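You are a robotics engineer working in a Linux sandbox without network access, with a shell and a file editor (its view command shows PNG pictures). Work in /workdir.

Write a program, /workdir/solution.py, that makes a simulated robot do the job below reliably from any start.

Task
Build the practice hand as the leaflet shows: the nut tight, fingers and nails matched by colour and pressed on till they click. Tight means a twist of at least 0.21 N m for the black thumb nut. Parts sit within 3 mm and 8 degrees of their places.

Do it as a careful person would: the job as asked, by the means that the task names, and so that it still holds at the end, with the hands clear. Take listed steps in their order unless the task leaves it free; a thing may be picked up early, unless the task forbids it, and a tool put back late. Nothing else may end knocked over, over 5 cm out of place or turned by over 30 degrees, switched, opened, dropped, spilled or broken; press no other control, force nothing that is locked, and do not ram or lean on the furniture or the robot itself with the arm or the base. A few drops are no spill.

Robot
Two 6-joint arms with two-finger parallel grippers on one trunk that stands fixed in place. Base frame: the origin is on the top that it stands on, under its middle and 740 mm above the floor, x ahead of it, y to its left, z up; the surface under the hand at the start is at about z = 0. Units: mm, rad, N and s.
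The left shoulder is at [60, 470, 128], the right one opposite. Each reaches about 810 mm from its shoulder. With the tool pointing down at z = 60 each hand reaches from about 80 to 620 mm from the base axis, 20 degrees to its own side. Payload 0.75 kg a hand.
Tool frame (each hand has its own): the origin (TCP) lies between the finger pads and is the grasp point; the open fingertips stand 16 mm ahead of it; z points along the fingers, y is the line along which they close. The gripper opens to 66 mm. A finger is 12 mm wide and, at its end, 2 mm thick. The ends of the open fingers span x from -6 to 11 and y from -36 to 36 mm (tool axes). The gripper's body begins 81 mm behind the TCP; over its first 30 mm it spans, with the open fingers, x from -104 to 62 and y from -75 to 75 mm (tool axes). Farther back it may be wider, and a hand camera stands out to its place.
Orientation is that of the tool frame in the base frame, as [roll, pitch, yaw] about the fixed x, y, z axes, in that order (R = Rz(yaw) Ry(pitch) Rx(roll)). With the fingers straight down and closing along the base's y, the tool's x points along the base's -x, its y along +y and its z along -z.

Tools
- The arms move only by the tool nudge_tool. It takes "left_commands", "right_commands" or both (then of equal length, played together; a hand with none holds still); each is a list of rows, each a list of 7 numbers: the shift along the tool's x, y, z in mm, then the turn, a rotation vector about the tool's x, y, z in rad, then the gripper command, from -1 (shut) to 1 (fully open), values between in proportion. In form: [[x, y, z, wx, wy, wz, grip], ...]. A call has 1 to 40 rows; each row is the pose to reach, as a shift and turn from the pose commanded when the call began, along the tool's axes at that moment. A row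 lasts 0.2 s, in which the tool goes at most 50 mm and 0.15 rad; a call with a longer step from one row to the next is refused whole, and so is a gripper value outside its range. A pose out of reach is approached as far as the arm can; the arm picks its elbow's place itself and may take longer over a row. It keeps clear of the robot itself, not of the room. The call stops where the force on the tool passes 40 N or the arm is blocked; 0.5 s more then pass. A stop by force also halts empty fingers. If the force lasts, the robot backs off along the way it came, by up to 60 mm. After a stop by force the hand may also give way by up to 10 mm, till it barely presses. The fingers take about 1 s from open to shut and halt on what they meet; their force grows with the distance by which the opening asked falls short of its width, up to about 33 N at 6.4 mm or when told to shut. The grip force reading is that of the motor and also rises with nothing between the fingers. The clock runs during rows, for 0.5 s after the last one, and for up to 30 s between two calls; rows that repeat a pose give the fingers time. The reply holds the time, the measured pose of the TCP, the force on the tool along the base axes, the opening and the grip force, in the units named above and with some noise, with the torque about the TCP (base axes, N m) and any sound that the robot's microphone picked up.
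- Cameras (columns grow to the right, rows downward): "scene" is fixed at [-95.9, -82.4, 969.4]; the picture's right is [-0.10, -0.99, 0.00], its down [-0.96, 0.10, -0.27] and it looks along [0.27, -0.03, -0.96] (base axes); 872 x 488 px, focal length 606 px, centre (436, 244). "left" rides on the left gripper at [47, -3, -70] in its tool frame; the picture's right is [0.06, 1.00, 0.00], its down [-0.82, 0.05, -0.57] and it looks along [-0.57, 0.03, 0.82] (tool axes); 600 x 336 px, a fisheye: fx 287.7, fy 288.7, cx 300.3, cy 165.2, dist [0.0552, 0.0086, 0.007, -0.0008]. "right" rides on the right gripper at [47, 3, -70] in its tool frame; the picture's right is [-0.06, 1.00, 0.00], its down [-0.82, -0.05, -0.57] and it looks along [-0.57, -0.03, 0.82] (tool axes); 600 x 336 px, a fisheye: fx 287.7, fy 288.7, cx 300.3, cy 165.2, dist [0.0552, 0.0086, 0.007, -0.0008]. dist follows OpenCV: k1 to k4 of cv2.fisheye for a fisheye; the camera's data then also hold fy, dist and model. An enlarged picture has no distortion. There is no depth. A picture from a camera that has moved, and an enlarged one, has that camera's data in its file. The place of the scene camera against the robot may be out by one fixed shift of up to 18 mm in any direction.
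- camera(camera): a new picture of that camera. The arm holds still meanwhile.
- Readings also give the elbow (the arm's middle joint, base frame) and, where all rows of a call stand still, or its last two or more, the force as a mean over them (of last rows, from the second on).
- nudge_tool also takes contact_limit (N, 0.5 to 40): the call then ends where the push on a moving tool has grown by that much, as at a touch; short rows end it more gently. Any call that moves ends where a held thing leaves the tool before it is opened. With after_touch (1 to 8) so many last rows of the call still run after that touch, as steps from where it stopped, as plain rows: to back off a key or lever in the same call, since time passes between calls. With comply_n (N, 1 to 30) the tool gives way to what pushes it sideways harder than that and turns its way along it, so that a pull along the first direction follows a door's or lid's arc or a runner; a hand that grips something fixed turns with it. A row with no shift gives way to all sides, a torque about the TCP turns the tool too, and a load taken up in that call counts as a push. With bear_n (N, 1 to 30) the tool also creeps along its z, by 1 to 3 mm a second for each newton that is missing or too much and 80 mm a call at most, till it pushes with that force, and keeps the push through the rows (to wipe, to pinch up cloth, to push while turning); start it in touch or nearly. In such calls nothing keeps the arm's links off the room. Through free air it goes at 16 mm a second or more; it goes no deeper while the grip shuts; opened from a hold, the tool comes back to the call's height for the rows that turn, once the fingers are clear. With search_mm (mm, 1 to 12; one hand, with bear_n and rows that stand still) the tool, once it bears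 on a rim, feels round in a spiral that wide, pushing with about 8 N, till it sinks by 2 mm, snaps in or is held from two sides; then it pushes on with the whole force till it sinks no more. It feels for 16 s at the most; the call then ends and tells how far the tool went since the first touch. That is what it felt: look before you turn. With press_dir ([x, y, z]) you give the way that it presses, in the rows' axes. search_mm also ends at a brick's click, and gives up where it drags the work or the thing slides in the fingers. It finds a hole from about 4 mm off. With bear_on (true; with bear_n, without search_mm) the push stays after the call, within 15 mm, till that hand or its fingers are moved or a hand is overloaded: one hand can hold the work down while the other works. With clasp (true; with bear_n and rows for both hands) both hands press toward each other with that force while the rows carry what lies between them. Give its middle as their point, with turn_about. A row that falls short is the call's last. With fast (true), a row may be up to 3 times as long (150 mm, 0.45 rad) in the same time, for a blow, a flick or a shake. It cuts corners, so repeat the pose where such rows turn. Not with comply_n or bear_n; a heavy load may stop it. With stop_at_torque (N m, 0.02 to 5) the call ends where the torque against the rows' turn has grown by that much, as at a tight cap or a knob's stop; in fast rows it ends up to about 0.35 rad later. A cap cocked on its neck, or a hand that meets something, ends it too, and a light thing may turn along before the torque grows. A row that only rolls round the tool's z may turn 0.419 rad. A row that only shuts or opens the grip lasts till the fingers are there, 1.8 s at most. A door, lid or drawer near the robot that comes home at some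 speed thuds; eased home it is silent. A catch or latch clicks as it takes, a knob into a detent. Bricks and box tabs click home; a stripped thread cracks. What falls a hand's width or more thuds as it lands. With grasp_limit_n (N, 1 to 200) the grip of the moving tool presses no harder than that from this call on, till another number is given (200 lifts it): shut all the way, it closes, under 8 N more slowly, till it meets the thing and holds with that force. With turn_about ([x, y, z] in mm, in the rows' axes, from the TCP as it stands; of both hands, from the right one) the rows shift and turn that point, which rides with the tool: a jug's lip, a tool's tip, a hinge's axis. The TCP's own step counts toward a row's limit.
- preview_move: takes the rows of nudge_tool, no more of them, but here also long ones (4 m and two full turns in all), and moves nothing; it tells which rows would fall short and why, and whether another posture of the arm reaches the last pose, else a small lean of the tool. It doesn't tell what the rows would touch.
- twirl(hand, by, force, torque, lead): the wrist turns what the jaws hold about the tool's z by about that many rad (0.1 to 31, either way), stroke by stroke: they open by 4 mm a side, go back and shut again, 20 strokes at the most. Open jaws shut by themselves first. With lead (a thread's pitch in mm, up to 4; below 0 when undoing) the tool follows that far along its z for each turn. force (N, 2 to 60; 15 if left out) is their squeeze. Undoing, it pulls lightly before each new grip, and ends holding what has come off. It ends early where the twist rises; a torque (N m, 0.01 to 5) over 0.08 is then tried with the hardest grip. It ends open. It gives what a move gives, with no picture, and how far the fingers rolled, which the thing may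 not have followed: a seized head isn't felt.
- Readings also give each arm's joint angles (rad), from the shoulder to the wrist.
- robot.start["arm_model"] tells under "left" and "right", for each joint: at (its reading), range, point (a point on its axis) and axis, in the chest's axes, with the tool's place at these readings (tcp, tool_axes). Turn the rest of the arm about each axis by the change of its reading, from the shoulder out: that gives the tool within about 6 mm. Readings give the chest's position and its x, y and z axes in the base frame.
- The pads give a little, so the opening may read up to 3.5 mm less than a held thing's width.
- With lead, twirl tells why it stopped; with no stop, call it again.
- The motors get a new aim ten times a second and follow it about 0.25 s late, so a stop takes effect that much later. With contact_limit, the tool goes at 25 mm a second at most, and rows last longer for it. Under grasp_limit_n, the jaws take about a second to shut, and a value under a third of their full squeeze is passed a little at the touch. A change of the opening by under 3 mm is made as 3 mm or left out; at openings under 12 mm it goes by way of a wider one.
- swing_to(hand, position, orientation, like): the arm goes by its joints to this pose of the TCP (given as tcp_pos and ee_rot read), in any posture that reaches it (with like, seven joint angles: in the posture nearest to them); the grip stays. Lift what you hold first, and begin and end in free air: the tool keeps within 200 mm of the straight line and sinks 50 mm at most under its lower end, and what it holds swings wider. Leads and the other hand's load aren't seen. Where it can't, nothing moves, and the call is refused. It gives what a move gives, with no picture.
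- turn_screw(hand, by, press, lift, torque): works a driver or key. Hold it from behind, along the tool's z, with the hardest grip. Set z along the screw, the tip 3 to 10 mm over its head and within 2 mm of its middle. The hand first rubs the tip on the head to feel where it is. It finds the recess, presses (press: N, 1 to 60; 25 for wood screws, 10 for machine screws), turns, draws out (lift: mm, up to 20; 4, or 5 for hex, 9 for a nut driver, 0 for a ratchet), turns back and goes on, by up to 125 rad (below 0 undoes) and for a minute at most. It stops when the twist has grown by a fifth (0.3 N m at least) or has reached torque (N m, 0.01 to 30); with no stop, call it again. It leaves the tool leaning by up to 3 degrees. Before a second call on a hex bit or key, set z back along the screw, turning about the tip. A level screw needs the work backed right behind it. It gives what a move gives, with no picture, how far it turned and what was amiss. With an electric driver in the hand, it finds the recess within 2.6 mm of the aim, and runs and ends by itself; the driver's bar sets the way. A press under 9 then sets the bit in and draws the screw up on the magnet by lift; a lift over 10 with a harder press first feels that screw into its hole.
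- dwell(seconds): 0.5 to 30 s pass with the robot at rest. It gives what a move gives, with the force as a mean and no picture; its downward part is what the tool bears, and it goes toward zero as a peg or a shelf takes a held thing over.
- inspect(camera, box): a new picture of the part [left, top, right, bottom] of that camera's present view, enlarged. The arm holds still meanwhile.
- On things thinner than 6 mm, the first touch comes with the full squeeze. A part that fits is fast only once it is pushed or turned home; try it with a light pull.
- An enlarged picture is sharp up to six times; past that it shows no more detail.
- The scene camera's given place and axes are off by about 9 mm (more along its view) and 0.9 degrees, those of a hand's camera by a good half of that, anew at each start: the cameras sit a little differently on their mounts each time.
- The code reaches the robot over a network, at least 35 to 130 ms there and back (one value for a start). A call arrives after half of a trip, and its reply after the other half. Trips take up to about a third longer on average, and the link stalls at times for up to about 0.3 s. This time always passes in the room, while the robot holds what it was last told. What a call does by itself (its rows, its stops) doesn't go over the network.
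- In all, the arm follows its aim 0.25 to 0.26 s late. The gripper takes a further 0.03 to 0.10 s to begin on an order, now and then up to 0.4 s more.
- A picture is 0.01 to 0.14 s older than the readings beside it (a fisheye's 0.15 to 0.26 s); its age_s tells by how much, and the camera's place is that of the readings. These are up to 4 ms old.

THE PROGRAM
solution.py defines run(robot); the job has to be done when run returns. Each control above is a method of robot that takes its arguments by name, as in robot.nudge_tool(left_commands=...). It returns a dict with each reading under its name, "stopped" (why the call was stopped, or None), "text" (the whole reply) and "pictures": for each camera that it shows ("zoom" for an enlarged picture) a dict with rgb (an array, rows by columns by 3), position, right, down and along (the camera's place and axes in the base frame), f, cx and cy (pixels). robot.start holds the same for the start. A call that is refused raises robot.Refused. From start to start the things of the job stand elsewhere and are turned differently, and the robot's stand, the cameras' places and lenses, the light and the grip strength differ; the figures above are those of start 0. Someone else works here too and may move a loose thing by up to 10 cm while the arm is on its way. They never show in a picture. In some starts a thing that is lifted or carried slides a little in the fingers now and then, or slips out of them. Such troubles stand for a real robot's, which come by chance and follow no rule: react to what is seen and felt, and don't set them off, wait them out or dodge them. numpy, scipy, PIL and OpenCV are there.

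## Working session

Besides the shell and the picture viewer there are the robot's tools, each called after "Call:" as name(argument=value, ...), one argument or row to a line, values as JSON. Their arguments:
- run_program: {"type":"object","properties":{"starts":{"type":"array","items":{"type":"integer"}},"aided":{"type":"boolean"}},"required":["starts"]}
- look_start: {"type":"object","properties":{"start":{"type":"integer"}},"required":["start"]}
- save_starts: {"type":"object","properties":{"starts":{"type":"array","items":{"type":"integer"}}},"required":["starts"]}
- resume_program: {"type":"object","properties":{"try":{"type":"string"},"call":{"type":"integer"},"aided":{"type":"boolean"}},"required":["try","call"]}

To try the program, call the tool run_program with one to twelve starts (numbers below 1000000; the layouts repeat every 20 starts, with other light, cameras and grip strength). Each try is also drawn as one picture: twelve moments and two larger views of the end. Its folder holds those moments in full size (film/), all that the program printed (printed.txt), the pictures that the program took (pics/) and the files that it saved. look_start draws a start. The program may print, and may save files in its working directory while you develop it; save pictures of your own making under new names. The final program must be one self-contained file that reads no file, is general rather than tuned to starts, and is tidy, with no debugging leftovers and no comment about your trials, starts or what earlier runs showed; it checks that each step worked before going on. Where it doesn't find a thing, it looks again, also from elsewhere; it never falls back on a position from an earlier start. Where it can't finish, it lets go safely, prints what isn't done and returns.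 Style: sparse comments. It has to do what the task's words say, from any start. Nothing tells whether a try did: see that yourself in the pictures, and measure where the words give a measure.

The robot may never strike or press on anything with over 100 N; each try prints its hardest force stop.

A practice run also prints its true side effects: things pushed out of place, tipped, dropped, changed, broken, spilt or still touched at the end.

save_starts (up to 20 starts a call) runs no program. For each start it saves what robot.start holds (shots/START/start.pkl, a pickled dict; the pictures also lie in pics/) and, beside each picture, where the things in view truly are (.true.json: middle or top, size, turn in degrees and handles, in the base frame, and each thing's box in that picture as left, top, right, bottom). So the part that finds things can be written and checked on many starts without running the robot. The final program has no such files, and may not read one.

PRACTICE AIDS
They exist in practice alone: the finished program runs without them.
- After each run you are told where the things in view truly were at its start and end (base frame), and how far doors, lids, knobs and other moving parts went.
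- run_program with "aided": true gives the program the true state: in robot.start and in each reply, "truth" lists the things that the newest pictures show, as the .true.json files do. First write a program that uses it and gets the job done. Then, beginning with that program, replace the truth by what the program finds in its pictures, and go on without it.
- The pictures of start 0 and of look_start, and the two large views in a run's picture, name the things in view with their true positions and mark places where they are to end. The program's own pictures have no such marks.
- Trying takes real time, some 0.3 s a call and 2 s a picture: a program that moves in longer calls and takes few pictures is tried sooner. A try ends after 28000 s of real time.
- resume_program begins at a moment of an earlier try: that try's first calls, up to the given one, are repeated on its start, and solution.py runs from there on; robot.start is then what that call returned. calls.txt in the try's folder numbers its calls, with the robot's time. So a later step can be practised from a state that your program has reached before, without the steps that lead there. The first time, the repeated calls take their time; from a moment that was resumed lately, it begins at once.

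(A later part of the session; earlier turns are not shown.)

```bash
cd /workdir/src; cat vision.py; ls /workdir /workdir/dev /workdir/runs | head -120
```

```text
# ---------------------------------------------------------------- pictures

class Picture:
    def __init__(self, p):
        self.f, self.centre = p["f"], np.array([p["cx"], p["cy"]]) - .5
        self.log = np.log(cv2.GaussianBlur(p["rgb"].astype(np.float32), (0, 0), .8) + 12)
        self.size = np.array(p["rgb"].shape[1::-1])

    def project(self, X):
        return X[..., :2] / np.maximum(X[..., 2:], 1e-3) * self.f + self.centre

    def shows(self, p, border=4):
        return (p > border).all(-1) & (p < self.size - border).all(-1)

    def read(self, p):
        p = p.astype(np.float32)
        return cv2.remap(self.log, p[..., 0], p[..., 1], cv2.INTER_LINEAR, borderMode=cv2.BORDER_REPLICATE)


class View:
    """Pictures from one camera pose, with the (features, pose) pairs that may stand in their way."""

    def __init__(self, pictures, cam, others=()):
        self.pictures, self.cam, self.others = sorted(pictures, key=lambda p: -p.f), cam, list(others)

    def behind(self, others):
        return View(self.pictures, self.cam, self.others + list(others))

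    def colours(self, P):
        X = apply(inv(self.cam), P).reshape(-1, 3)
        out = np.full(X.shape, np.nan, np.float32)
        todo = np.flatnonzero(X[:, 2] > 5)
        for pic in self.pictures:
            p = pic.project(X[todo])
            ok = pic.shows(p, 1)
            p = np.rint(p[ok]).astype(int)
            out[todo[ok]] = pic.log[p[:, 1], p[:, 0]]
            todo = todo[~ok]
        return out.reshape(np.shape(P))


def camera_pose(p):
    return pose(Rot.from_matrix(np.array([p["right"], p["down"], p["along"]]).T).as_matrix(), p["position"])


def fisheye_pixel(c, u, v):
    r = max(np.hypot(u, v), 1e-9)
    t = np.arctan(r)
    d = t * np.polyval([*c["dist"][::-1], 1], t * t) / r
    return c["cx"] + c["f"] * u * d, c["cy"] + c["fy"] * v * d


def fisheye_ray(c, x, y):
    a, b = (x - c["cx"]) / c["f"], (y - c["cy"]) / c["fy"]
    t = d = max(np.hypot(a, b), 1e-9)
    for _ in range(8):
        t = d / np.polyval([*c["dist"][::-1], 1], t * t)
    return a * np.tan(t) / d, b * np.tan(t) / d


def fisheye_box(c, X):
    """A strip of the fisheye picture whose enlargement, a square, holds the camera-frame points."""
    uv = np.clip(X[:, :2] / np.maximum(X[:, 2:], 5), -1.5, 1.5)
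    lo, hi = uv.min(0), uv.max(0)
    u, v = (lo + hi) / 2
    v = np.clip(v, -.58, .58)
    s = min(max(hi[0] - u, hi[1] - v, v - lo[1], .14), 1.6)
    u = np.clip(u, s - 1.65, 1.65 - s)
    x0, x1, y = fisheye_pixel(c, u - s, v)[0], fisheye_pixel(c, u + s, v)[0], fisheye_pixel(c, u, v)[1]
    gain = .7 * c["f"] / (1 + u * u + v * v + s * s)
    for _ in range(14):
        y, x0 = np.clip(y, 5, 331), np.clip(x0, 0, 585)
        x1 = np.clip(x1, x0 + 12, 600)
        box = [x0, y - 5, x1, y + 5]
        P = np.array([fisheye_ray(c, a, b) for a in box[::2] for b in box[1::2]])
        x0 += gain * (u - s - P[:, 0].min())
        x1 += gain * (u + s - P[:, 0].max())
        y += gain * (v - (P[:, 1].min() + P[:, 1].max()) / 2)
    return [int(round(k)) for k in box]


# ---------------------------------------------------------------- edge fitting

class Feature:
    """A flat loop, or the outline of a convex solid. Outward across its edge, tone . log(rgb) rises;
    blend is the weight of a change of any kind. Without a tone it only hides things.
    bore is the radius of a hole that goes from the loop right through the part."""

    def __init__(self, name, verts, tone=None, solid=True, step=1.5, sigma=.08, keep=None, blend=0., bore=0.):
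        self.name, self.verts, self.tone, self.solid = name, np.asarray(verts, float), tone, solid
        self.step, self.sigma, self.keep, self.blend, self.bore = step, sigma, keep, blend, bore
        self.planes = np.unique(ConvexHull(self.verts).equations.round(5), axis=0) if solid else None

    def moved(self, T):
        keep = self.keep and (lambda P: self.keep(apply(inv(T), P)))
        return Feature(self.name, apply(T, self.verts), self.tone, self.solid, self.step, self.sigma, keep, self.blend)

    def outline(self, T):
        """Vertices in clockwise order in the picture, for the part at T in the camera's frame."""
        X = apply(T, self.verts)
        d = unit(X.mean(0))
        if (X @ d).min() < 1:
            return None
        if not self.solid:
            facing = unit(np.cross(X - X[0], np.roll(X, -1, 0) - X[0]).sum(0)) @ d < -.15
            return self.verts[::-1] if facing else None
        a = unit(np.cross([0, 1, .01], d))
        return self.verts[ConvexHull(np.c_[X @ a, X @ np.cross(d, a)] / (X @ d)[:, None]).vertices]

    def samples(self, T):
        V = None if self.tone is None else self.outline(T)
        if V is None:
            return np.zeros((0, 3)), np.zeros((0, 3))
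        P, along = walk(V, self.step)
        ok = self.keep(P) if self.keep else slice(None)
        return P[ok], along[ok]


def walk(V, step):
    sides = np.roll(V, -1, 0) - V
    ends = np.r_[0, np.cumsum(np.linalg.norm(sides, axis=1))]
    n = max(int(ends[-1] / step), 6)
    s = (np.arange(n) + .5) * ends[-1] / n
    k = np.searchsorted(ends, s) - 1
    return V[k] + unit(sides[k]) * (s - ends[k])[:, None], unit(sides[k])


def hidden(X, things, margin=.4, skip=None):
    """Which camera-frame points lie behind a solid of the (features, pose) pairs, or in line with a jaw."""
    out = np.zeros(len(X), bool)
    near = 1 - (4 * margin + .5) / np.linalg.norm(X, axis=1)
    for feats, T in things:
        back = inv(T)
        eye, P = back[:3, 3], apply(back, X)
        blocked = np.ones(len(X), bool)
        for f in (f for f in feats if f.bore):
            middle = f.verts.mean(0)
            passes = [eye + (P - eye) * np.minimum((z - eye[2]) / (P[:, 2:] - eye[2] - 1e-9), 1) for z in (0, middle[2])]
            blocked &= np.linalg.norm((passes - middle)[..., :2], axis=2).max(0) > f.bore - margin
        for f in feats:
            if f.solid and f is not skip:
                a = f.planes[:, :3] @ eye + f.planes[:, 3] - margin
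                b = (P - eye) @ f.planes[:, :3].T
                t = -a / np.where(np.abs(b) < 1e-9, 1e-9, b)
                enter = np.where(b < 0, t, 0).max(1)
                out |= blocked & (enter < np.where(b >= 0, t, np.inf).min(1)) & (enter < near + (f.name == "jaw"))
    return out


def sample_edges(view, feats, T, margin):
    """Rows of: point, direction, tone, blend, sigma and feature number, for the edges in sight."""
    back = inv(view.cam)
    rows = [np.zeros((0, 12))]
    for k, f in enumerate(feats):
        P, along = f.samples(back @ T)
        if len(P):
            ok = ~hidden(apply(back @ T, P), [(feats, back @ T)], .1, f)
            rows.append(np.c_[P, along, np.tile([*f.tone, f.blend, f.sigma, k], (len(P), 1))][ok])
    S = np.vstack(rows)
    X = apply(back @ T, S[:, :3])
    return S[(X[:, 2] > 10) & ~hidden(X, [(f, back @ U) for f, U in view.others], margin)]


def response(slope, S):
    return np.einsum("nsc,nc->ns", slope, S[:, 6:9]) + S[:, 9:10] * np.sqrt(np.square(slope).mean(2))


def find_edges(view, S, T, reach):
    """Searches across each sampled edge, reach mm either way; gives the plane through the eye and what it finds."""
    T = inv(view.cam) @ T
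    X, X2 = apply(T, S[:, :3]), apply(T, S[:, :3] + .1 * S[:, 3:6])
    n = len(X)
    plane, strength, grain, seen = np.zeros((n, 3)), np.zeros(n), np.ones(n), np.zeros(n, bool)
    for pic in view.pictures:
        k = np.flatnonzero(pic.shows(pic.project(X)) & ~seen)
        if len(k) == 0:
            continue
        seen[k] = True
        p = pic.project(X[k])
        t = unit(pic.project(X2[k]) - p)
        out = np.c_[t[:, 1], -t[:, 0]]
        m = unit(np.cross(X[k], X2[k]))
        px_mm = pic.f / X[k, 2] / np.hypot(m[:, 0], m[:, 1])
        span = np.maximum(reach * px_mm, 2.5)
        half = int(np.clip(span.max(), 5, 24))
        step = np.maximum(span / half, .5)
        line = p[:, None] + (np.arange(-half - 2, half + 3) * step[:, None])[..., None] * out[:, None]
        profile = sum(pic.read(line + a * t[:, None]) for a in (-1.5, 0, 1.5)) / 3
        slope = (profile[:, 2:] - profile[:, :-2]) / np.minimum(step, 1.5)[:, None, None]
        g = response(slope, S[k])
        peak = np.where((g[:, 1:-1] >= g[:, :-2]) & (g[:, 1:-1] >= g[:, 2:]), g[:, 1:-1], 0)
        places, r = np.arange(-half, half + 1), np.arange(len(k))
        best = np.argmax(peak * np.exp(-.7 * (places / half) ** 2), 1)
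        # the logarithm finds an edge in any light, but shifts it toward the dark side
        g = response(slope * np.exp(profile[:, 1:-1] - profile[r, best + 2, None]), S[k])
        top = np.argmax(np.where(np.abs(places + half - best[:, None]) * step[:, None] <= 2, g[:, 1:-1], -9), 1)
        a, b, c = g[r, top], g[r, top + 1], g[r, top + 2]
        d = (top - half + np.clip((c - a) / np.maximum(2 * (2 * b - a - c), 1e-6), -.5, .5)) * step
        q = (p + d[:, None] * out - pic.centre) / pic.f
        plane[k] = unit(np.c_[out, -(q * out).sum(1)])
        strength[k], grain[k] = peak[r, best], np.maximum(step / 2, 1) / px_mm
    return plane @ view.cam[:3, :3].T, strength, grain, seen


class Fit:
    def __init__(self, T, cov, names, good):
        self.T, self.cov, self.names, self.good = T, cov, names, good

    def count(self, *names):
        return int(self.good[np.isin(self.names, names)].sum() if names else self.good.sum())

    def share(self, *names):
        return self.count(*names) / max(np.isin(self.names, names).sum() if names else len(self.names), 6)

    def spread(self, point=(0, 0, 0)):
        J = np.c_[np.eye(3), np.cross(np.eye(3), point).T]
        return np.sqrt(np.diag(J @ self.cov @ J.T))


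def fit(views, feats, T, prior, reach=3., centre=None, pivot=(0, 0, 0)):
    """Refines a part's pose T. prior: sigmas (mm, degrees) of the pivot about the pose centre, in the part's axes."""
    A = np.eye(6)
    A[:3, 3:] = np.cross(np.eye(3), pivot).T
    W0 = A.T @ np.diag(1 / np.square(np.r_[prior[:3], np.multiply(prior[3:], DEG)])) @ A
    centre = T if centre is None else centre
    reaches = [reach, reach]
    while reaches[-1] > .5:
        reaches.append(max(reaches[-1] * .55, .5))
    for reach in reaches + [.5]:
        rows = []
        for view in views:
            S = sample_edges(view, feats, T, .3 + reach / 3)
            m, strength, grain, seen = find_edges(view, S, T, reach)
            rows.append(np.c_[S[:, :3], m, m @ view.cam[:3, 3], np.hypot(S[:, 10], .35 * grain),
                              np.clip(strength / EDGE_FLOOR - 1, 0, 1), S[:, 11]][seen])
        E = np.vstack(rows)
        P, m, level, sigma, trust = E[:, :3], E[:, 3:6], E[:, 6], E[:, 7], E[:, 8]
        for cut in (2 * reach, reach, reach * .6, reach * .4):
            e = (apply(T, P) * m).sum(1) - level
            w = trust * np.clip(1 - (e / np.maximum(cut, 3 * sigma)) ** 2, 0, 1) ** 2 / (sigma ** 2 + (reach / 10) ** 2)
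            local = m @ T[:3, :3]
            J = np.c_[local, np.cross(P, local)]
            H = J.T @ (J * w[:, None]) / 4 + W0
            T = T @ twist(-np.linalg.solve(H, J.T @ (w * e) / 4 + W0 @ untwist(inv(centre) @ T)))
    names = np.array([f.name for f in feats])[E[:, 9].astype(int)]
    return Fit(T, np.linalg.inv(H), names, (trust > .3) & (np.abs(e) < 2.5 * sigma))


EDGE_FLOOR = .04


# ---------------------------------------------------------------- coarse search

def probes(loop, gap, tone, n, weight=1., keep=None):
    """Rows of: point inside, point outside, tone and weight, round an anticlockwise flat loop."""
    P, along = walk(loop, np.linalg.norm(np.roll(loop, -1, 0) - loop, axis=1).sum() / (n + .5))
    out = np.cross(along, [0, 0, 1]) * gap
    rows = np.c_[P - out, P + out, np.tile([*tone, 0], (len(P), 1))]
    rows = rows[keep(P)] if keep else rows
    rows[:, 9] = weight / len(rows)
    return rows


def contrast(view, rows, poses):
    """How well the probes match at each pose, from -1 to 1."""
    out = []
    for k in range(0, len(poses), 2000):
        T = poses[k:k + 2000]
        a, b = (view.colours(P @ T[:, :3, :3].transpose(0, 2, 1) + T[:, None, :3, 3]) for P in (rows[:, :3], rows[:, 3:6]))
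        c = np.nan_to_num(np.einsum("npc,pc->np", b - a, rows[:, 6:9]))
        out.append(np.tanh(c / .25) @ rows[:, 9] / rows[:, 9].sum())
    return np.concatenate(out)


def scatter(sigma, n, about=(0, 0, 0)):
    v = RANDOM.normal(size=(n, 6)) * np.r_[sigma[:3], np.multiply(sigma[3:], DEG)]
    v[0] = 0
    D = np.tile(np.eye(4), (n, 1, 1))
    D[:, :3, :3] = Rot.from_rotvec(v[:, 3:]).as_matrix()
    D[:, :3, 3] = v[:, :3] + about - D[:, :3, :3] @ np.asarray(about, float)
    return D


def best_poses(view, rows, poses, count, apart):
    """Numbers of the best matching poses that differ from each other."""
    score = contrast(view, rows, poses)
    order = np.argsort(-score)[:600]
    marks = rows[::max(len(rows) // 6, 1), :3] @ poses[order, :3, :3].transpose(0, 2, 1) + poses[order, None, :3, 3]
    out = []
    while len(order) and len(out) < count:
        out.append(order[0])
        far = np.linalg.norm(marks - marks[0], axis=2).max(1) > apart
        order, marks = order[far], marks[far]
    return out


def polish(view, rows, T, sigma, about):
    for scale in (1, .6, .35):
        poses = T @ scatter(np.multiply(sigma, scale), 250, about)
        poses = poses[np.argsort(-contrast(view, rows, poses))[:8]]
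        T = poses[0] @ twist(np.mean([untwist(inv(poses[0]) @ U) for U in poses], 0))
    return T


def round_spots(view, area, z, radius, tone, count):
    """Middles of the clearest round patches at height z; area is x0, x1, y0, y1."""
    xs, ys = np.meshgrid(np.arange(*area[:2]), np.arange(*area[2:]))
    level = np.einsum("yxc,c->yx", view.colours(np.stack([xs, ys, np.full(xs.shape, z)], -1)), tone)
    pad, gap = int(radius * 1.5 + 3), max(1.5, .3 * radius)
    level = np.pad(level, pad, constant_values=np.nan)
    score = np.zeros(xs.shape, np.float32)
    for d in ring(0, 0, 0, 1, 12):
        (i, j), (k, m) = (pad + np.rint(d[1::-1] * r).astype(int) for r in (radius - gap, radius + gap))
        c = level[k:k + xs.shape[0], m:m + xs.shape[1]] - level[i:i + xs.shape[0], j:j + xs.shape[1]]
        score += np.tanh(np.nan_to_num(c) / .3)
    score = cv2.GaussianBlur(score, (0, 0), .8)
    peaks = np.argwhere((score >= cv2.dilate(score, np.ones((7, 7), np.uint8))) & (score > 1.5))
    peaks = peaks[np.argsort(-score[tuple(peaks.T)])[:count]]
    return [np.array([xs[i, j], ys[i, j], z]) for i, j in peaks]


RANDOM = np.random.default_rng(0)


/workdir:
__pycache__
dev
mont.py
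pics
runs
shots
solution.py
src
start0
v

/workdir/dev:
G2.pkl
T1.pkl
T2.pkl
T3.pkl
T4.pkl
T5.pkl
T7.pkl
an1.py
an2.py
an3.py
an4.py
an5.py
base.py
bp.py
cam.py
core.py
devtools.py
e1.py
e2.py
f1.py
g1.py
g2.py
id1.py
id2.py
k1.py
kin.py
lf.py
m1.py
m2.py
m3.py
m4.py
m5.py
m6.py
m7.py
n1.py
n2.py
nl.py
off.py
ov.py
plot.py
pv.py
r1.py
r2.py
rl.py
t1.py
t2.py
t3.py
t4.py
trace.py

/workdir/runs:
002_start9
003_start9
004_start9
005_start9
006_start1
006_start7
006_start9
007_start9
008_start9
009_start9
010_start9
011_start9
012_start9
013_start9
014_start9
015_start9
016_start9
017_start9
018_start9
019_start9
020_start9
021_start9
022_start9
023_start9
024_start9
025_start9
026_start9
027_start9
028_start9
029_start9
030_start9
031_start9
032_start9
033_start9
034_start9
035_start9
036_start9
037_start9
038_start9
039_start9
040_start9
```

```bash
cd /workdir; ls runs/039_start9 runs/039_start9/pics | head -30; cat runs/039_start9/notes.txt | cut -c1-170 | head -150; ls shots/9; cat shots/9/pics/*scene*.true.json | head -c 2500
```

```text
runs/039_start9:
calls.txt
film
film.png
log.pkl
notes.txt
ov
pics
printed.txt
solution.py
st_blue_nail.pkl
st_green_nail.pkl

runs/039_start9/pics:
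446_zoom.json
446_zoom.png
450_zoom.json
450_zoom.png
452_zoom.json
452_zoom.png
460_zoom.json
460_zoom.png
464_zoom.json
464_zoom.png
465_zoom.json
465_zoom.png
466_zoom.json
466_zoom.png
469_zoom.json
469_zoom.png
== green_nail call 391 cpu 0
  ov1 search green nail floor 19 (array([ 343.58, -286.67,   24.49]), -88.8, 0.2, 0.99, False)
  ov2 green nail 0.99 d [-0.25  0.45  0.68  0.   -0.21  0.08] edge 90/91
  settle True 2 [0.47 0.18] [ 0.12 -0.03 -0.  ] [[-1, -26, -11, -3, -4, -2], [3, -4, 3, 4, 6, 5]]
    sink [ 343.26 -285.65   25.63] [0.7 2.2 4.3] 29.5
    sink [ 343.25 -286.04   24.63] [0.2 0.5 3.6] 29.5
  descend [1.14 0.08]
  ov3 green nail 0.95 d [-0.34 -0.05  1.    0.15 -0.77 -0.75] edge 60/63
picked green nail width 14.0 tip in part [6.02 0.05 1.16] tilt 11.4 camera x 0.98
  ov4 green nail 0.94 d [-0.01 -0.04  0.11 -0.19 -0.32  0.35] edge 59/63
  ov5 asm 0.65 d [ 1.05 -1.04 -1.24  0.64 -0.41  0.27] edge 204/321 post 6/9 stud 4/31 pin 10/25 hole 31/38 tab 0/1 face 40/46 dot 24/24 slot 13/13
  ov6 green finger 0.72 d [0.04 0.05 0.01 0.02 0.01 0.08] dot 24/24 slot 13/13 edge 58/95
  ov7 green nail 0.92 d [ 0.03  0.01  0.08 -0.11 -0.14 -0.08] edge 58/63
  ov8 asm 0.67 d [ 0.    0.77  0.21 -0.11  0.23 -0.15] edge 186/279 post 13/22 top 10/10 stud 7/31 pin 12/25 hole 26/38 face 41/46 dot 24/24
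  settle True 2 [0.61 0.61] [-0.04  0.13 -0.1 ] [[-2, -25, -16, -2, 0, -4], [2, -3, -4, 6, 8, 3]]
  ov9 green nail 0.94 d [-0.01 -0.   -0.04 -0.04  0.05  0.01] edge 59/63
  ov10 asm 0.68 d [ 0.03 -0.2   0.1  -0.07  0.04 -0.01] edge 204/307 post 16/23 top 10/10 stud 4/31 pin 18/25 hole 28/38 face 41/46 dot 24/24
  settle True 3 [ 0.4  -0.05] [-0.1  -0.03 -0.01] [[-2, -27, -14, -3, -3, -3], [2, -7, -1, 4, 7, 4]]
    sink [151.39  29.1   60.59] [ 1.72  3.98 11.68] 14.0
    sink [151.48  29.14  60.41] [ 2.42  4.2  17.83] 14.0
  lower [-0.78  0.28  5.37] [ 2.42  4.2  17.83]
  ov11 green nail 0.94 d [ 0.01  0.01  0.13 -0.14  0.22 -0.07] edge 59/63
  ov12 asm 0.70 d [ 0.21 -0.01 -0.02 -0.2   0.11 -0.08] edge 204/297 post 16/23 top 10/10 stud 6/31 pin 15/25 hole 29/38 face 40/46 dot 24/24
  settle True 1 [0.5  0.55] [-0.09 -0.1   0.06] [[-2, -28, -13, -2, -5, -4], [2, -8, 1, 5, 5, 3]]
  ov13 green nail 0.92 d [-0.02  0.01 -0.11 -0.01  0.01  0.01] edge 58/63
  ov14 asm 0.69 d [-0.06 -0.19 -0.01  0.04 -0.07  0.06] edge 210/307 post 15/22 top 10/10 stud 5/31 pin 13/25 hole 29/38 face 41/46 dot 24/24
  settle True 2 [ 0.43 -0.76] [-0.13  0.08  0.02] [[-3, -29, -14, -3, -2, -4], [1, -10, -1, 5, 6, 3]]
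    sink [152.5   28.71  60.54] [ 1.8   4.75 11.9 ] 14.0
    sink [152.39  28.81  60.24] [ 2.23  4.44 14.18] 14.0
  lower [-0.03  0.13  5.23] [ 2.23  4.44 14.18]
  ov15 green nail 0.92 d [-0.    0.01  0.13 -0.09  0.57 -0.06] edge 58/63
  ov16 asm 0.69 d [ 0.01  0.44 -0.11 -0.04  0.06 -0.04] edge 204/300 post 16/23 top 10/10 stud 5/31 pin 16/25 hole 29/38 face 40/46 dot 24/24
  settle True 1 [0.94 1.15] [ 0.32 -0.04 -0.05] [[-2, -29, -17, -3, 0, -3], [2, -8, -3, 4, 9, 4]]
  ov17 green nail 0.92 d [-0.01 -0.02 -0.04  0.04  0.11  0.06] edge 58/63
  ov18 asm 0.69 d [ 0.05 -0.21  0.03 -0.02  0.01 -0.04] edge 206/306 post 14/23 top 10/10 stud 4/31 pin 14/25 hole 32/38 face 41/46 dot 24/24
  settle True 2 [0.26 1.78] [ 0.12 -0.   -0.03] [[-2, -28, -16, -3, -1, -2], [3, -7, -2, 3, 8, 4]]
    sink [151.76  29.03  62.13] [1.42 1.38 6.94] 14.0
    sink [151.37  29.14  60.64] [ 2.78  4.77 11.94] 14.0
  lower [-0.44 -0.05  5.81] [ 2.78  4.77 11.94]
  ov19 green nail 0.90 d [-0.    0.03 -0.09 -0.   -0.05 -0.02] edge 57/63
  ov20 asm 0.70 d [-0.32 -0.07  0.3   0.01 -0.    0.05] edge 200/295 post 20/26 top 10/10 stud 5/31 pin 22/25 hole 27/38 face 40/46 dot 24/24
  settle True 1 [ 0.28 -0.82] [-0.07  0.01 -0.12] [[-2, -28, -17, -3, -1, -3], [3, -7, -2, 3, 7, 4]]
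  ov21 green nail 0.92 d [-0.   -0.01  0.01 -0.05  0.02  0.04] edge 58/63
  ov22 asm 0.70 d [ 0.22  0.07  0.05  0.01 -0.   -0.02] edge 211/306 post 16/23 top 10/10 stud 6/31 pin 22/25 hole 26/38 face 41/46 dot 22/24
  settle True 4 [0.25 0.26] [-0.04  0.11 -0.28] [[-2, -28, -16, -3, -3, -3], [3, -8, -1, 4, 6, 4]]
    sink [154.1   28.96  61.67] [ 2.06  5.44 12.97] 14.0
    sink [153.58  29.44  60.51] [ 2.53  7.45 15.4 ] 14.0
  lower [0.56 0.74 5.21] [ 2.53  7.45 15.4 ]
  ov23 green nail 0.90 d [-0.04  0.    0.81  0.02  4.43 -0.17] edge 57/63
  ov24 asm 0.69 d [ 0.07  0.03 -0.24 -0.05  0.04 -0.02] edge 194/285 post 15/24 top 10/10 stud 6/31 pin 14/25 hole 28/38 face 40/46 dot 24/24
  settle True 1 [0.82 0.57] [ 0.21 -0.37  0.12] [[-3, -28, -16, -2, -1, -4], [2, -7, -1, 6, 7, 3]]
  ov25 green nail 0.92 d [-0.06  0.01 -0.28  0.03  0.52  0.04] edge 57/62
  ov26 asm 0.72 d [-0.27  0.04  0.06  0.07 -0.04  0.07] edge 209/302 post 17/22 top 10/10 stud 5/31 pin 22/25 hole 34/38 face 40/46 dot 23/24
  settle True 3 [0.38 1.13] [-0.21  0.    0.  ] [[-1, -28, -16, -2, -3, -1], [3, -8, -1, 5, 6, 5]]
    sink [153.    28.54  61.11] [ 3.24  6.03 12.05] 14.0
    sink [152.53  29.03  60.55] [ 4.36  8.2  14.64] 14.0
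  lower [0.73 0.48 5.98] [ 4.36  8.2  14.64]
  ov27 green nail 0.92 d [-0.09 -0.02  0.29  0.06  2.2  -0.28] edge 58/63
  ov28 asm 0.73 d [-0.18  0.02  0.27  0.07 -0.06  0.06] edge 205/297 post 16/22 top 10/10 stud 7/31 pin 23/25 hole 34/38 face 40/46 dot 24/24
  settle True 1 [ 0.3  -0.39] [0.1  0.06 0.01] [[-1, -28, -17, -3, -2, 0], [3, -8, -3, 4, 7, 6]]
  ov29 green nail 0.90 d [-0.03  0.   -0.19  0.01  0.37  0.02] edge 57/63
  ov30 asm 0.73 d [ 0.1   0.04 -0.02 -0.02  0.1  -0.03] edge 210/300 post 18/22 top 10/10 stud 6/31 pin 22/25 hole 32/38 face 40/46 dot 24/24
  settle True 2 [0.31 0.5 ] [-0.07 -0.04 -0.12] [[-2, -27, -17, -2, -2, -1], [3, -7, -2, 5, 7, 5]]
    sink [151.82  29.3   61.33] [0.52 1.89 6.96] 14.0
    sink [151.81  29.32  60.24] [0.18 0.32 9.98] 14.0
  lower [-0.24 -0.41  5.5 ] [0.18 0.32 9.98]
  ov31 green nail 0.90 d [-0.02 -0.   -0.05  0.08  0.18  0.  ] edge 57/63
  ov32 asm 0.74 d [ 0.17  0.35  0.14 -0.04  0.17 -0.03] edge 220/301 post 17/21 top 10/10 stud 7/31 pin 20/25 hole 34/38 face 40/46 dot 18/24
  settle True 3 [ 0.39 -0.77] [ 0.02 -0.06  0.07] [[-3, -28, -17, -1, -3, -2], [2, -8, -1, 6, 4, 4]]
  ov33 green nail 0.94 d [ 0.    0.01 -0.14  0.   -0.    0.01] edge 59/63
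  ov34 asm 0.74 d [-0.04 -0.16 -0.23 -0.07 -0.09 -0.07] edge 220/300 post 19/21 top 10/10 stud 6/31 pin 22/25 hole 31/38 face 41/46 dot 19/24
  settle True 1 [ 0.45 -1.27] [0.06 0.24 0.01] [[-2, -29, -17, -3, -2, 0], [3, -9, -2, 4, 5, 6]]
    sink [152.26  29.12  60.24] [ 1.76  3.34 10.94] 14.0
    sink [152.16  29.25  59.77] [ 1.8   3.1  13.31] 14.0
  lower [ 0.22 -0.16  4.88] [ 1.8   3.1  13.31]
  ov35 green nail 0.94 d [-0.    0.    0.01 -0.02 -0.02 -0.06] edge 59/63
  ov36 asm 0.70 d [ 0.25  0.14 -0.33 -0.06 -0.02 -0.  ] edge 191/277 post 14/22 top 10/10 stud 7/31 pin 20/25 hole 31/38 tab 0/1 face 40/46 dot 19/24
  settle True 2 [0.44 1.4 ] [ 0.17 -0.17 -0.23] [[-2, -26, -22, -2, 0, -1], [3, -4, -4, 6, 8, 5]]
  ov37 green nail 0.94 d [-0.    0.   -0.05  0.09  0.05  0.07] edge 59/63
  ov38 asm 0.73 d [-0.14 -0.21  0.15  0.1  -0.01  0.08] edge 209/298 post 16/21 top 9/9 stud 8/31 pin 22/25 hole 34/38 face 40/46 dot 21/24
  settle True 1 [ 0.28 -0.81] [ 0.07 -0.24  0.22] [[-3, -26, -22, -1, 2, 0], [2, -5, -5, 7, 9, 6]]
    sink [150.57  30.01  60.17] [ 2.4   1.92 12.15] 14.0
    sink [150.73  30.08  60.15] [ 2.83  2.83 17.35] 14.0
  lower [-0.02  0.2   5.43] [ 2.83  2.83 17.35]
  ov39 green nail 0.92 d [-0.01 -0.03  0.12  0.05  0.16 -0.01] edge 58/63
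  ov40 asm 0.71 d [-0.21 -0.01  0.14 -0.03  0.01 -0.02] edge 205/304 post 16/21 top 10/10 stud 7/31 pin 20/25 hole 34/38 face 40/46 dot 21/24
  settle True 1 [ 0.35 -0.55] [-0.09  0.35  0.08] [[-1, -27, -21, -2, -1, 2], [3, -6, -4, 5, 7, 7]]
  ov41 green nail 0.92 d [ 0.02  0.02 -0.08 -0.04 -0.17 -0.05] edge 58/63
  ov42 asm 0.72 d [ 0.16  0.31  0.04 -0.06  0.05 -0.05] edge 211/299 post 17/21 top 10/10 stud 8/31 pin 17/25 hole 33/38 face 40/46 dot 19/24
  settle True 2 [ 0.24 -0.2 ] [-0.01  0.12  0.01] [[-1, -28, -19, -3, -2, -1], [3, -8, -1, 4, 6, 5]]
    sink [153.38  29.22  61.02] [ 3.29  5.18 12.37] 14.0
    sink [153.35  29.35  60.97] [ 3.53  6.15 15.89] 14.0
  lower [0.08 0.28 6.09] [ 3.53  6.15 15.89]
  ov43 green nail 0.92 d [-0.03 -0.01  0.17 -0.    0.48  0.05] edge 58/63
  ov44 asm 0.73 d [-0.06 -0.05  0.2   0.03  0.03  0.  ] edge 214/303 post 18/21 top 10/10 stud 9/31 pin 22/25 hole 30/38 face 40/46 dot 20/24
  settle True 1 [ 0.82 -2.32] [-0.24  0.02  0.05] [[-2, -29, -20, -3, -2, 1], [3, -10, -1, 4, 5, 8]]
  ov45 green nail 0.94 d [ 0.01  0.01 -0.16 -0.03 -0.02  0.03] edge 59/63
  ov46 asm 0.72 d [ 0.13  0.23 -0.26 -0.08 -0.03 -0.05] edge 199/288 post 16/21 top 9/9 stud 8/31 pin 21/25 hole 33/38 face 40/46 dot 19/24
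  settle True 3 [ 0.34 -1.13] [-0.03 -0.11  0.08] [[-3, -30, -19, -2, -3, -1], [2, -10, 0, 6, 5, 7]]
    sink [151.43  29.4   60.37] [0.34 0.72 8.53] 14.0
    sink [151.35  29.97  59.59] [ 2.18  2.37 12.43] 14.0
  lower [0.2  0.42 4.82] [ 2.18  2.37 12.43]
  ov47 green nail 0.94 d [-0.02 -0.02  0.06  0.08  0.22 -0.01] edge 59/63
  ov48 asm 0.72 d [ 0.01  0.16 -0.23  0.02 -0.04  0.01] edge 211/304 post 18/21 top 10/10 stud 5/31 pin 20/25 hole 35/38 face 40/46 dot 20/24
  settle True 1 [ 0.24 -0.91] [ 0.   -0.04  0.01] [[-3, -30, -18, -2, -1, -1], [2, -10, 0, 6, 6, 7]]
  ov49 green nail 0.94 d [ 0.01  0.02 -0.13 -0.05 -0.18 -0.03] edge 59/63
  ov50 asm 0.72 d [-0.13 -0.41  0.31  0.1   0.04  0.09] edge 209/299 post 18/21 top 10/10 stud 6/31 pin 22/25 hole 31/38 face 37/46 dot 22/24
  settle True 9 [0.46 1.3 ] [-0.18 -0.09 -0.17] [[-2, -26, -20, -2, -1, -3], [3, -5, -3, 5, 7, 6]]
    sink [152.78  29.57  60.86] [ 2.37  3.73 11.17] 14.0
    sink [152.78  29.7   60.89] [ 2.74  2.67 15.81] 14.0
  lower [-0.01 -0.16  5.96] [ 2.74  2.67 15.81]
  ov51 green nail 0.94 d [-0.   -0.    0.06 -0.03  0.11  0.01] edge 59/63
  ov52 asm 0.73 d [ 0.02  0.26 -0.06 -0.05 -0.04 -0.01] edge 201/284 post 17/21 top 10/10 stud 7/31 pin 21/25 hole 32/38 face 40/46 dot 24/24
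  settle True 1 [0.25 0.02] [-0.04  0.04 -0.04] [[-2, -26, -20, -2, -1, -3], [3, -5, -3, 5, 7, 6]]
  ov53 green nail 0.92 d [-0.01 -0.01  0.06  0.    0.06  0.01] edge 58/63
  ov54 asm 0.72 d [-0.   -0.23  0.23  0.   -0.03 -0.02] edge 211/300 post 17/21 top 10/10 stud 6/31 pin 18/25 hole 34/38 face 40/46 dot 22/24
  settle True 1 [0.31 0.74] [-0.18 -0.06  0.07] [[-2, -27, -19, -2, -4, -4], [2, -5, -1, 6, 6, 5]]
    sink [151.69  29.46  61.16] [0.55 1.93 7.01] 14.0
    sink [151.57  29.66  59.14] [ 1.91  4.44 12.08] 14.0
    sink [151.59  29.78  58.94] [ 1.04  0.1  13.7 ] 14.0
  lower [-0.32  0.2   3.95] [ 1.04  0.1  13.7 ]
  ov55 asm 0.71 d [-0.12  0.01 -0.66  0.03 -0.13  0.04] edge 232/330 post 19/20 top 6/10 stud 6/31 pin 14/25 hole 34/38 tab 7/7 face 41/46 dot 29/36
  ov56 green nail 0.97 d [-0.17 -0.07  2.89  0.23 -0.13 -0.36] edge 87/90
offset green nail [-0.17 -0.02  2.88  0.23 -0.13 -0.36] clicked False
  settle True 1 [0.53 0.83] [ 0.09 -0.19  0.16] [[-3, -26, -18, -1, -4, -4], [2, -5, 0, 8, 6, 5]]
    sink [153.58  29.24  67.93] [1.1 1.8 8.2] 4.0
    sink [152.3   31.19  67.39] [ 2.4  4.8 16.2] 4.7
    sink [153.03  31.82  67.66] [ 2.9  3.7 20.5] 5.0
    sink [153.07  32.02  67.59] [ 3.   2.6 23.8] 5.0
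    sink [153.16  32.28  67.53] [ 1.6  0.4 28.1] 5.8
    sink [153.22  32.35  67.54] [ 4.   2.1 28.9] 5.4
    sink [153.22  32.49  67.47] [ 1.5 -5.2 30.6] 5.8
    sink [153.33  32.54  67.2 ] [ 4.3 -0.3 34.9] 6.1
pressed green nail False place z 55.2
  ov57 asm 0.75 d [-0.4   0.39 -0.02 -0.04 -0.04 -0.03] edge 255/341 post 18/21 top 6/10 stud 7/31 pin 11/25 hole 35/39 tab 5/9 face 41/46 dot 46/47
  ov58 green nail 0.93 d [ 1.02 -0.46 -0.11 -0.16  4.38  1.63] edge 83/89
offset green nail [ 0.82 -0.65  0.36 -0.16  4.38  1.63] clicked False
  settle True 1 [0.31 0.2 ] [ 0.27 -0.06  0.05] [[-3, -25, -19, -1, -1, -2], [2, -3, -2, 7, 7, 7]]
    sink [153.7   29.31  67.7 ] [0.6 1.3 8.5] 4.3
    sink [153.89  29.72  67.49] [ 4.2  4.6 18.1] 4.7
    sink [154.04  30.03  67.43] [ 3.7  1.  21.3] 5.0
    sink [154.17  30.52  67.48] [ 3.2 -0.7 25. ] 5.4
    sink [154.42  30.94  67.53] [ 4.2 -3.9 30.5] 6.1
    sink [154.53  31.19  67.46] [ 3.8 -5.1 34.2] 6.5
    sink [154.83  31.23  67.38] [ 2.4 -6.2 36.3] 6.5
    sink [154.95  31.36  67.29] [ 4.1 -7.9 38. ] 6.8
STOP 212 nudge_tool stopped in row 2 (right hand): the force on the tool passed its limit at 45 N (the readings are from after the
    sink [155.    32.36  67.43] [-0.3 -3.   1.2] 11.5
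pressed green nail False place z 55.2
  ov59 asm 0.73 d [ 0.4   0.67 -0.02 -0.05  0.   -0.06] edge 243/334 post 18/20 top 5/10 stud 6/31 pin 10/25 hole 36/39 tab 9/9 face 40/46 dot 35/36
pics
start.pkl
{"time_s": 0.0, "things": [{"name": "black trainer plate", "centre": [231.0, -41.0, 44.0], "size": [190.0, 235.0, 72.0], "yaw": -90.0, "tilt": 0, "foot_top_z": [8.0, 80.0], "box": [369, 191, 471, 310]}, {"name": "pink wrist block", "centre": [110.0, 251.0, 18.0], "size": [46.0, 74.0, 20.0], "yaw": -155.0, "tilt": 0, "foot_top_z": [8.0, 28.0], "box": [235, 288, 284, 328]}, {"name": "practice palm", "centre": [275.0, 179.0, 19.0], "size": [108.0, 149.0, 22.0], "yaw": -90.0, "tilt": 0, "foot_top_z": [8.0, 30.0], "box": [281, 188, 334, 263]}, {"name": "wrist washer", "centre": [233.0, 94.0, 17.0], "size": [22.0, 22.0, 2.0], "yaw": -90.0, "tilt": 0, "foot_top_z": [16.0, 18.0], "box": [344, 240, 356, 252]}, {"name": "black thumb nut", "centre": [163.0, 93.0, 16.0], "size": [30.0, 30.0, 15.0], "yaw": -90.0, "tilt": 0, "foot_top_z": [8.0, 23.0], "box": [339, 273, 356, 290]}, {"name": "practice thumb", "centre": [287.0, -198.0, 16.0], "size": [57.0, 45.0, 16.0], "yaw": 58.0, "tilt": 0, "foot_top_z": [8.0, 25.0], "box": [488, 217, 519, 228]}, {"name": "index finger", "centre": [131.0, -207.0, 16.0], "size": [44.0, 73.0, 16.0], "yaw": 24.0, "tilt": 0, "foot_top_z": [8.0, 25.0], "box": [490, 297, 531, 307]}, {"name": "middle finger", "centre": [340.0, -211.0, 16.0], "size": [28.0, 83.0, 16.0], "yaw": 8.0, "tilt": 0, "foot_top_z": [8.0, 25.0], "box": [488, 193, 531, 203]}, {"name": "ring finger", "centre": [183.0, -209.0, 16.0], "size": [26.0, 77.0, 16.0], "yaw": -8.0, "tilt": 0, "foot_top_z": [8.0, 25.0], "box": [489, 270, 531, 280]}, {"name": "little finger", "centre": [235.0, -200.0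, 16.0], "size": [37.0, 59.0, 16.0], "yaw": -24.0, "tilt": 0, "foot_top_z": [8.0, 25.0], "box": [489, 244, 521, 253]}, {"name": "blue false nail", "centre": [185.0, -304.0, 22.0], "size": [31.0, 25.0, 12.0], "yaw": 58.0, "tilt": 0, "foot_top_z": [16.0, 28.0], "box": [552, 271, 569, 279]}, {"name": "green false nail", "centre": [339.0, -302.0, 22.0], "size": [23.0, 31.0, 12.0], "yaw": 24.0, "tilt": 0, "foot_top_z": [16.0, 28.0], "box": [548, 194, 564, 201]}, {"name": "yellow false nail", "centre": [235.0, -302.0, 22.0], "size": [18.0, 31.0, 12.0], "yaw": 8.0, "tilt": 0, "foot_top_z": [16.0, 28.0], "box": [551, 244, 567, 252]}, {"name": "orange false nail", "centre": [288.0, -301.0, 22.0], "size": [18.0, 31.0, 12.0], "yaw": -8.0, "tilt": 0, "foot_top_z": [16.0, 28.0], "box": [549, 219, 566, 226]}, {"name": "pink false nail", "centre": [133.0, -304.0, 22.0], "size": [23.0, 31.0, 12.0], "yaw"
```

View /workdir/start0/pics/000_scene.png

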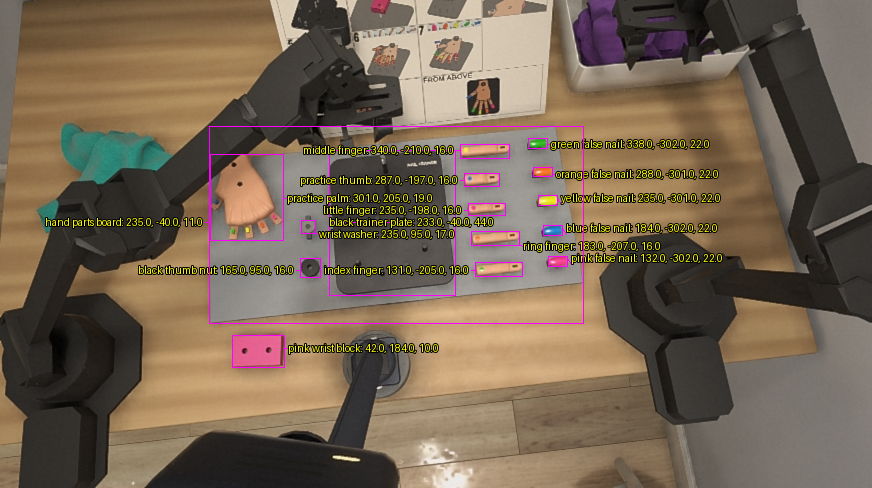

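```bash
cd /workdir; cat src/t_peg.py; cat dev/ov.py; python3 dev/ov.py runs/039_start9 2,3,6,9,56,58 3 420; sed -n 150,260p runs/039_start9/notes.txt | cut -c1-150 | grep -v "asm\|settle"
```

```text
def test(robot):
    job = restore(robot, '/workdir/runs/031_start9/st_green.pkl'); arm = job.right; part = NAILS[1]
    goal = job.at[PLATE] @ job.built[part.parent] @ part.home
    opts = [(down(5, 0, -1.5, np.pi), goal, 0)]
    held, goal = job.pick(arm, part, opts, 15.8, 28, 20)
    print('held', u6(DOWN @ held), arm.width)
    arm.move(shift(z=110) @ arm.tool)
    out = []
    job.left.jaws_to(66)
    for yaw in (0, 90, 45):
        arm.move(down(230, -40, 150, yaw * DEG))
        if yaw == 0:
            job.left.move(down(230, 120, 170, -90 * DEG, 30 * DEG), down(230, 15, 130, -90 * DEG, 62 * DEG))
        v = arm.look(ball(arm.tip, 24))
        w = job.left.look(ball(arm.tip, 22))
        out.append((v, w, arm.tool))
    pickle.dump((held, [(a.cam, b.cam, T) for a, b, T in out]), open('cams.pkl', 'wb'))
    checkpoint(job, 'show')
import sys,glob,cv2,numpy as np
sys.path.insert(0,'/workdir/dev'); from pv import sheet
ims=[];lab=[]
for a in sys.argv[2].split(','):
    n,*k=a.split(':'); f=glob.glob(f'{sys.argv[1]}/ov/{int(n):03d}_*')[0]; im=cv2.imread(f)[:,:,::-1]
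    for j in (map(int,k) if k else range(im.shape[1]//600)): ims.append(im[:,600*j:600*j+600]); lab.append(f'{n}:{j}')
sheet(ims,'/workdir/v/a.png',int(sys.argv[3]) if len(sys.argv)>3 else 3,lab,int(sys.argv[4]) if len(sys.argv)>4 else 450)
  ov60 green nail 0.94 d [ 0.83 -0.6  -0.8   0.35  3.89  1.58] edge 85/90
offset green nail [ 0.66 -0.76 -0.39  0.35  3.89  1.58] clicked False
    sink [153.54  28.92  67.3 ] [1.5 3.1 7.7] 3.2
    sink [153.56  29.15  66.98] [ 4.6  4.9 16.4] 3.2
    sink [153.69  29.42  66.91] [ 3.3  1.4 19.5] 3.6
    sink [154.02  30.    66.75] [ 3.9 -2.7 25.1] 4.3
    sink [154.18  30.36  66.73] [ 4.2 -1.7 29.9] 4.7
    sink [154.3   30.6   66.74] [ 4.1 -5.9 33.8] 5.4
    sink [154.38  31.22  66.97] [ 2.  -8.9 37.8] 6.1
STOP 228 nudge_tool stopped in row 3 (right hand): the force on the tool passed its limit at 45 N (the readings are from after the
    sink [154.07  30.99  66.26] [-0.5 -2.7  4.3] 8.6
pressed green nail False place z 55.2
  ov62 green nail 0.95 d [ 0.56 -0.51  0.57 -0.05  2.27  0.91] edge 86/91
offset green nail [ 0.45 -0.61  0.81 -0.05  2.27  0.91] clicked False
  ov63 search green nail floor 58 (array([151.77,  31.59,  58.69]), 157.1, 0.3, 0.92, False)
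  ov64 green nail 0.91 d [ 0.25 -0.21  0.84  0.03  0.54  0.08] edge 82/90
    sink [152.28  32.42  60.86] [1.4 3.3 5.3] 30.2
    sink [152.1   32.14  58.96] [1.  3.  4.3] 30.2
  descend [0.92 0.12]
  ov65 green nail 0.92 d [-0.21  0.01 -0.38  0.7   2.15 -0.77] edge 59/64
picked green nail width 14.0 tip in part [ 5.86 -0.    2.6 ] tilt 14.3 camera x 0.97
  ov66 green nail 0.94 d [-0.01 -0.06 -0.62 -0.09 -3.88  0.03] edge 61/65
  ov68 green finger 0.72 d [ 0.04 -0.04 -0.04  0.02 -0.04 -0.28] dot 24/24 edge 52/82
  ov69 green nail 0.94 d [ 0.04 -0.04  0.16  0.09 -0.33  0.07] edge 61/65
  ov71 green nail 0.95 d [ 0.02  0.01  0.06  0.19 -0.04  0.06] edge 62/65
    sink [144.92  27.68  62.97] [0.94 2.54 9.03] 14.0
    sink [144.72  27.53  62.49] [ 0.67  0.21 13.1 ] 14.0
  lower [-0.87  0.38  5.7 ] [ 0.67  0.21 13.1 ]
  ov73 green nail 0.95 d [-0.01 -0.03  0.03  0.19  0.07 -0.04] edge 62/65
  ov75 green nail 0.94 d [-0.01 -0.01 -0.05 -0.02 -0.03 -0.01] edge 61/65
    sink [145.58  27.46  63.27] [1.38 0.   8.11] 14.0
    sink [145.29  27.5   61.68] [ 1.73  2.93 14.05] 14.0
    sink [145.09  27.53  60.6 ] [ 1.79  4.54 14.58] 14.0
  lower [-0.41  0.34  3.75] [ 1.79  4.54 14.58]
  ov78 green nail 0.98 d [ 0.51  0.19  2.09 -0.3   0.57 -0.08] edge 88/90
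offset green nail [ 0.49  0.18  2.15 -0.3   0.57 -0.08] clicked False
    sink [146.09  28.12  65.84] [ 2.8  7.8 10.9] 4.0
    sink [146.02  28.54  65.79] [ 3.4  9.2 16.5] 4.3
    sink [146.29  28.88  65.62] [ 2.3  6.1 19.9] 4.3
    sink [146.43  29.23  65.58] [ 2.2  4.2 23.7] 4.7
    sink [146.54  29.46  65.59] [ 1.4 -4.3 27.8] 5.0
    sink [146.54  30.03  65.62] [ 2.2 -0.1 32.5] 5.4
    sink [146.76  30.26  65.63] [ 1.9 -1.8 33.1] 5.8
pressed green nail False place z 55.0
  ov80 green nail 0.97 d [ 0.71 -0.36  0.87  0.69  2.43  0.44] edge 87/90
offset green nail [ 0.59 -0.38  1.13  0.69  2.43  0.44] clicked False
    sink [146.44  27.77  65.64] [ 3.   5.2 13.8] 4.3
    sink [146.56  27.96  65.68] [ 3.4  3.8 18.3] 4.7
    sink [146.62  28.19  65.72] [ 1.8  1.8 21.6] 5.0
    sink [146.69  28.48  65.68] [ 1.1 -6.9 25.2] 5.4
    sink [146.82  29.11  65.55] [ 2.6 -4.9 33. ] 6.1
    sink [146.93  29.34  65.56] [ 1.4 -6.5 34.1] 6.5
    sink [146.95  29.49  65.58] [ 2.  -4.6 37.3] 6.5
STOP 312 nudge_tool stopped in row 2 (right hand): the force on the tool passed its limit at 44 N (the readings are from after the
    sink [147.41  30.72  65.62] [-0.3  1.2  0.3] 16.2
pressed green nail False place z 55.0
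  ov82 green nail 0.95 d [ 0.77  0.31  1.05 -0.86  0.82 -0.46] edge 86/91
offset green nail [ 0.73  0.32  1.14 -0.86  0.82 -0.46] clicked False
    sink [146.11  28.7   64.58] [ 3.8  7.4 11.5] 4.0
    sink [146.34  29.33  64.54] [ 2.2  7.2 16.5] 4.3
    sink [146.5   29.57  64.69] [ 3.2  5.1 19.8] 4.3
    sink [146.74  30.18  64.74] [ 3.6  1.2 23.9] 4.3
  # 327 nudge_tool heard: snap
    sink [147.2   30.06  63.25] [ 2.5 -2.  25.8] 5.0
pressed green nail True place z 55.0
  ov84 green nail 0.97 d [ 0.44  0.08  0.81 -0.42 -1.98 -0.03] edge 87/90
offset green nail [ 0.54  0.06  0.6  -0.42 -1.98 -0.03] clicked True
== blue_nail call 724 cpu 71
  ov85 search blue nail floor 23 (array([ 187.14, -288.87,   23.78]), -88.8, 0.2, 0.99, False)
  ov86 blue nail 0.99 d [-0.2  -0.12  0.56 -0.   -0.19 -0.06] edge 89/90
    sink [ 187.36 -287.75   24.97] [0.5 3.1 7.1] 29.5
    sink [ 187.26 -287.95   24.87] [-0.5  1.2  5.5] 29.5
    sink [ 187.36 -287.93   23.47] [0.6 1.7 6.1] 29.5
  descend [ 0.4  -0.16]
  ov87 blue nail 0.95 d [-0.47 -0.06  1.5  -0.27 -1.24 -0.3 ] edge 60/63
picked blue nail width 14.0 tip in part [5.64 0.06 0.43] tilt 10.4 camera x 0.98
  ov88 blue nail 0.94 d [-0.1  -0.02 -0.17  0.3   0.48 -0.14] edge 59/63
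  ov90 blue finger 0.67 d [ 0.1  -0.51 -0.09 -0.03 -0.16 -0.17] dot 24/24 slot 11/11 edge 37/72
  ov91 blue nail 0.95 d [ 0.03  0.02  0.1   0.02 -0.21  0.04] edge 60/63
  ov93 blue nail 0.94 d [ 0.02 -0.01 -0.01 -0.02 -0.15  0.04] edge 59/63
    sink [234.52  57.4   59.75] [1.02 4.03 9.21] 14.0
    sink [234.54  57.47  59.59] [ 2.72  7.2  16.47] 14.0
  lower [-0.62  0.43  4.71] [ 2.72  7.2  16.47]
  ov95 blue nail 0.94 d [ 0.7  -0.03  0.9  -0.2   1.28 -0.09] edge 60/64
```

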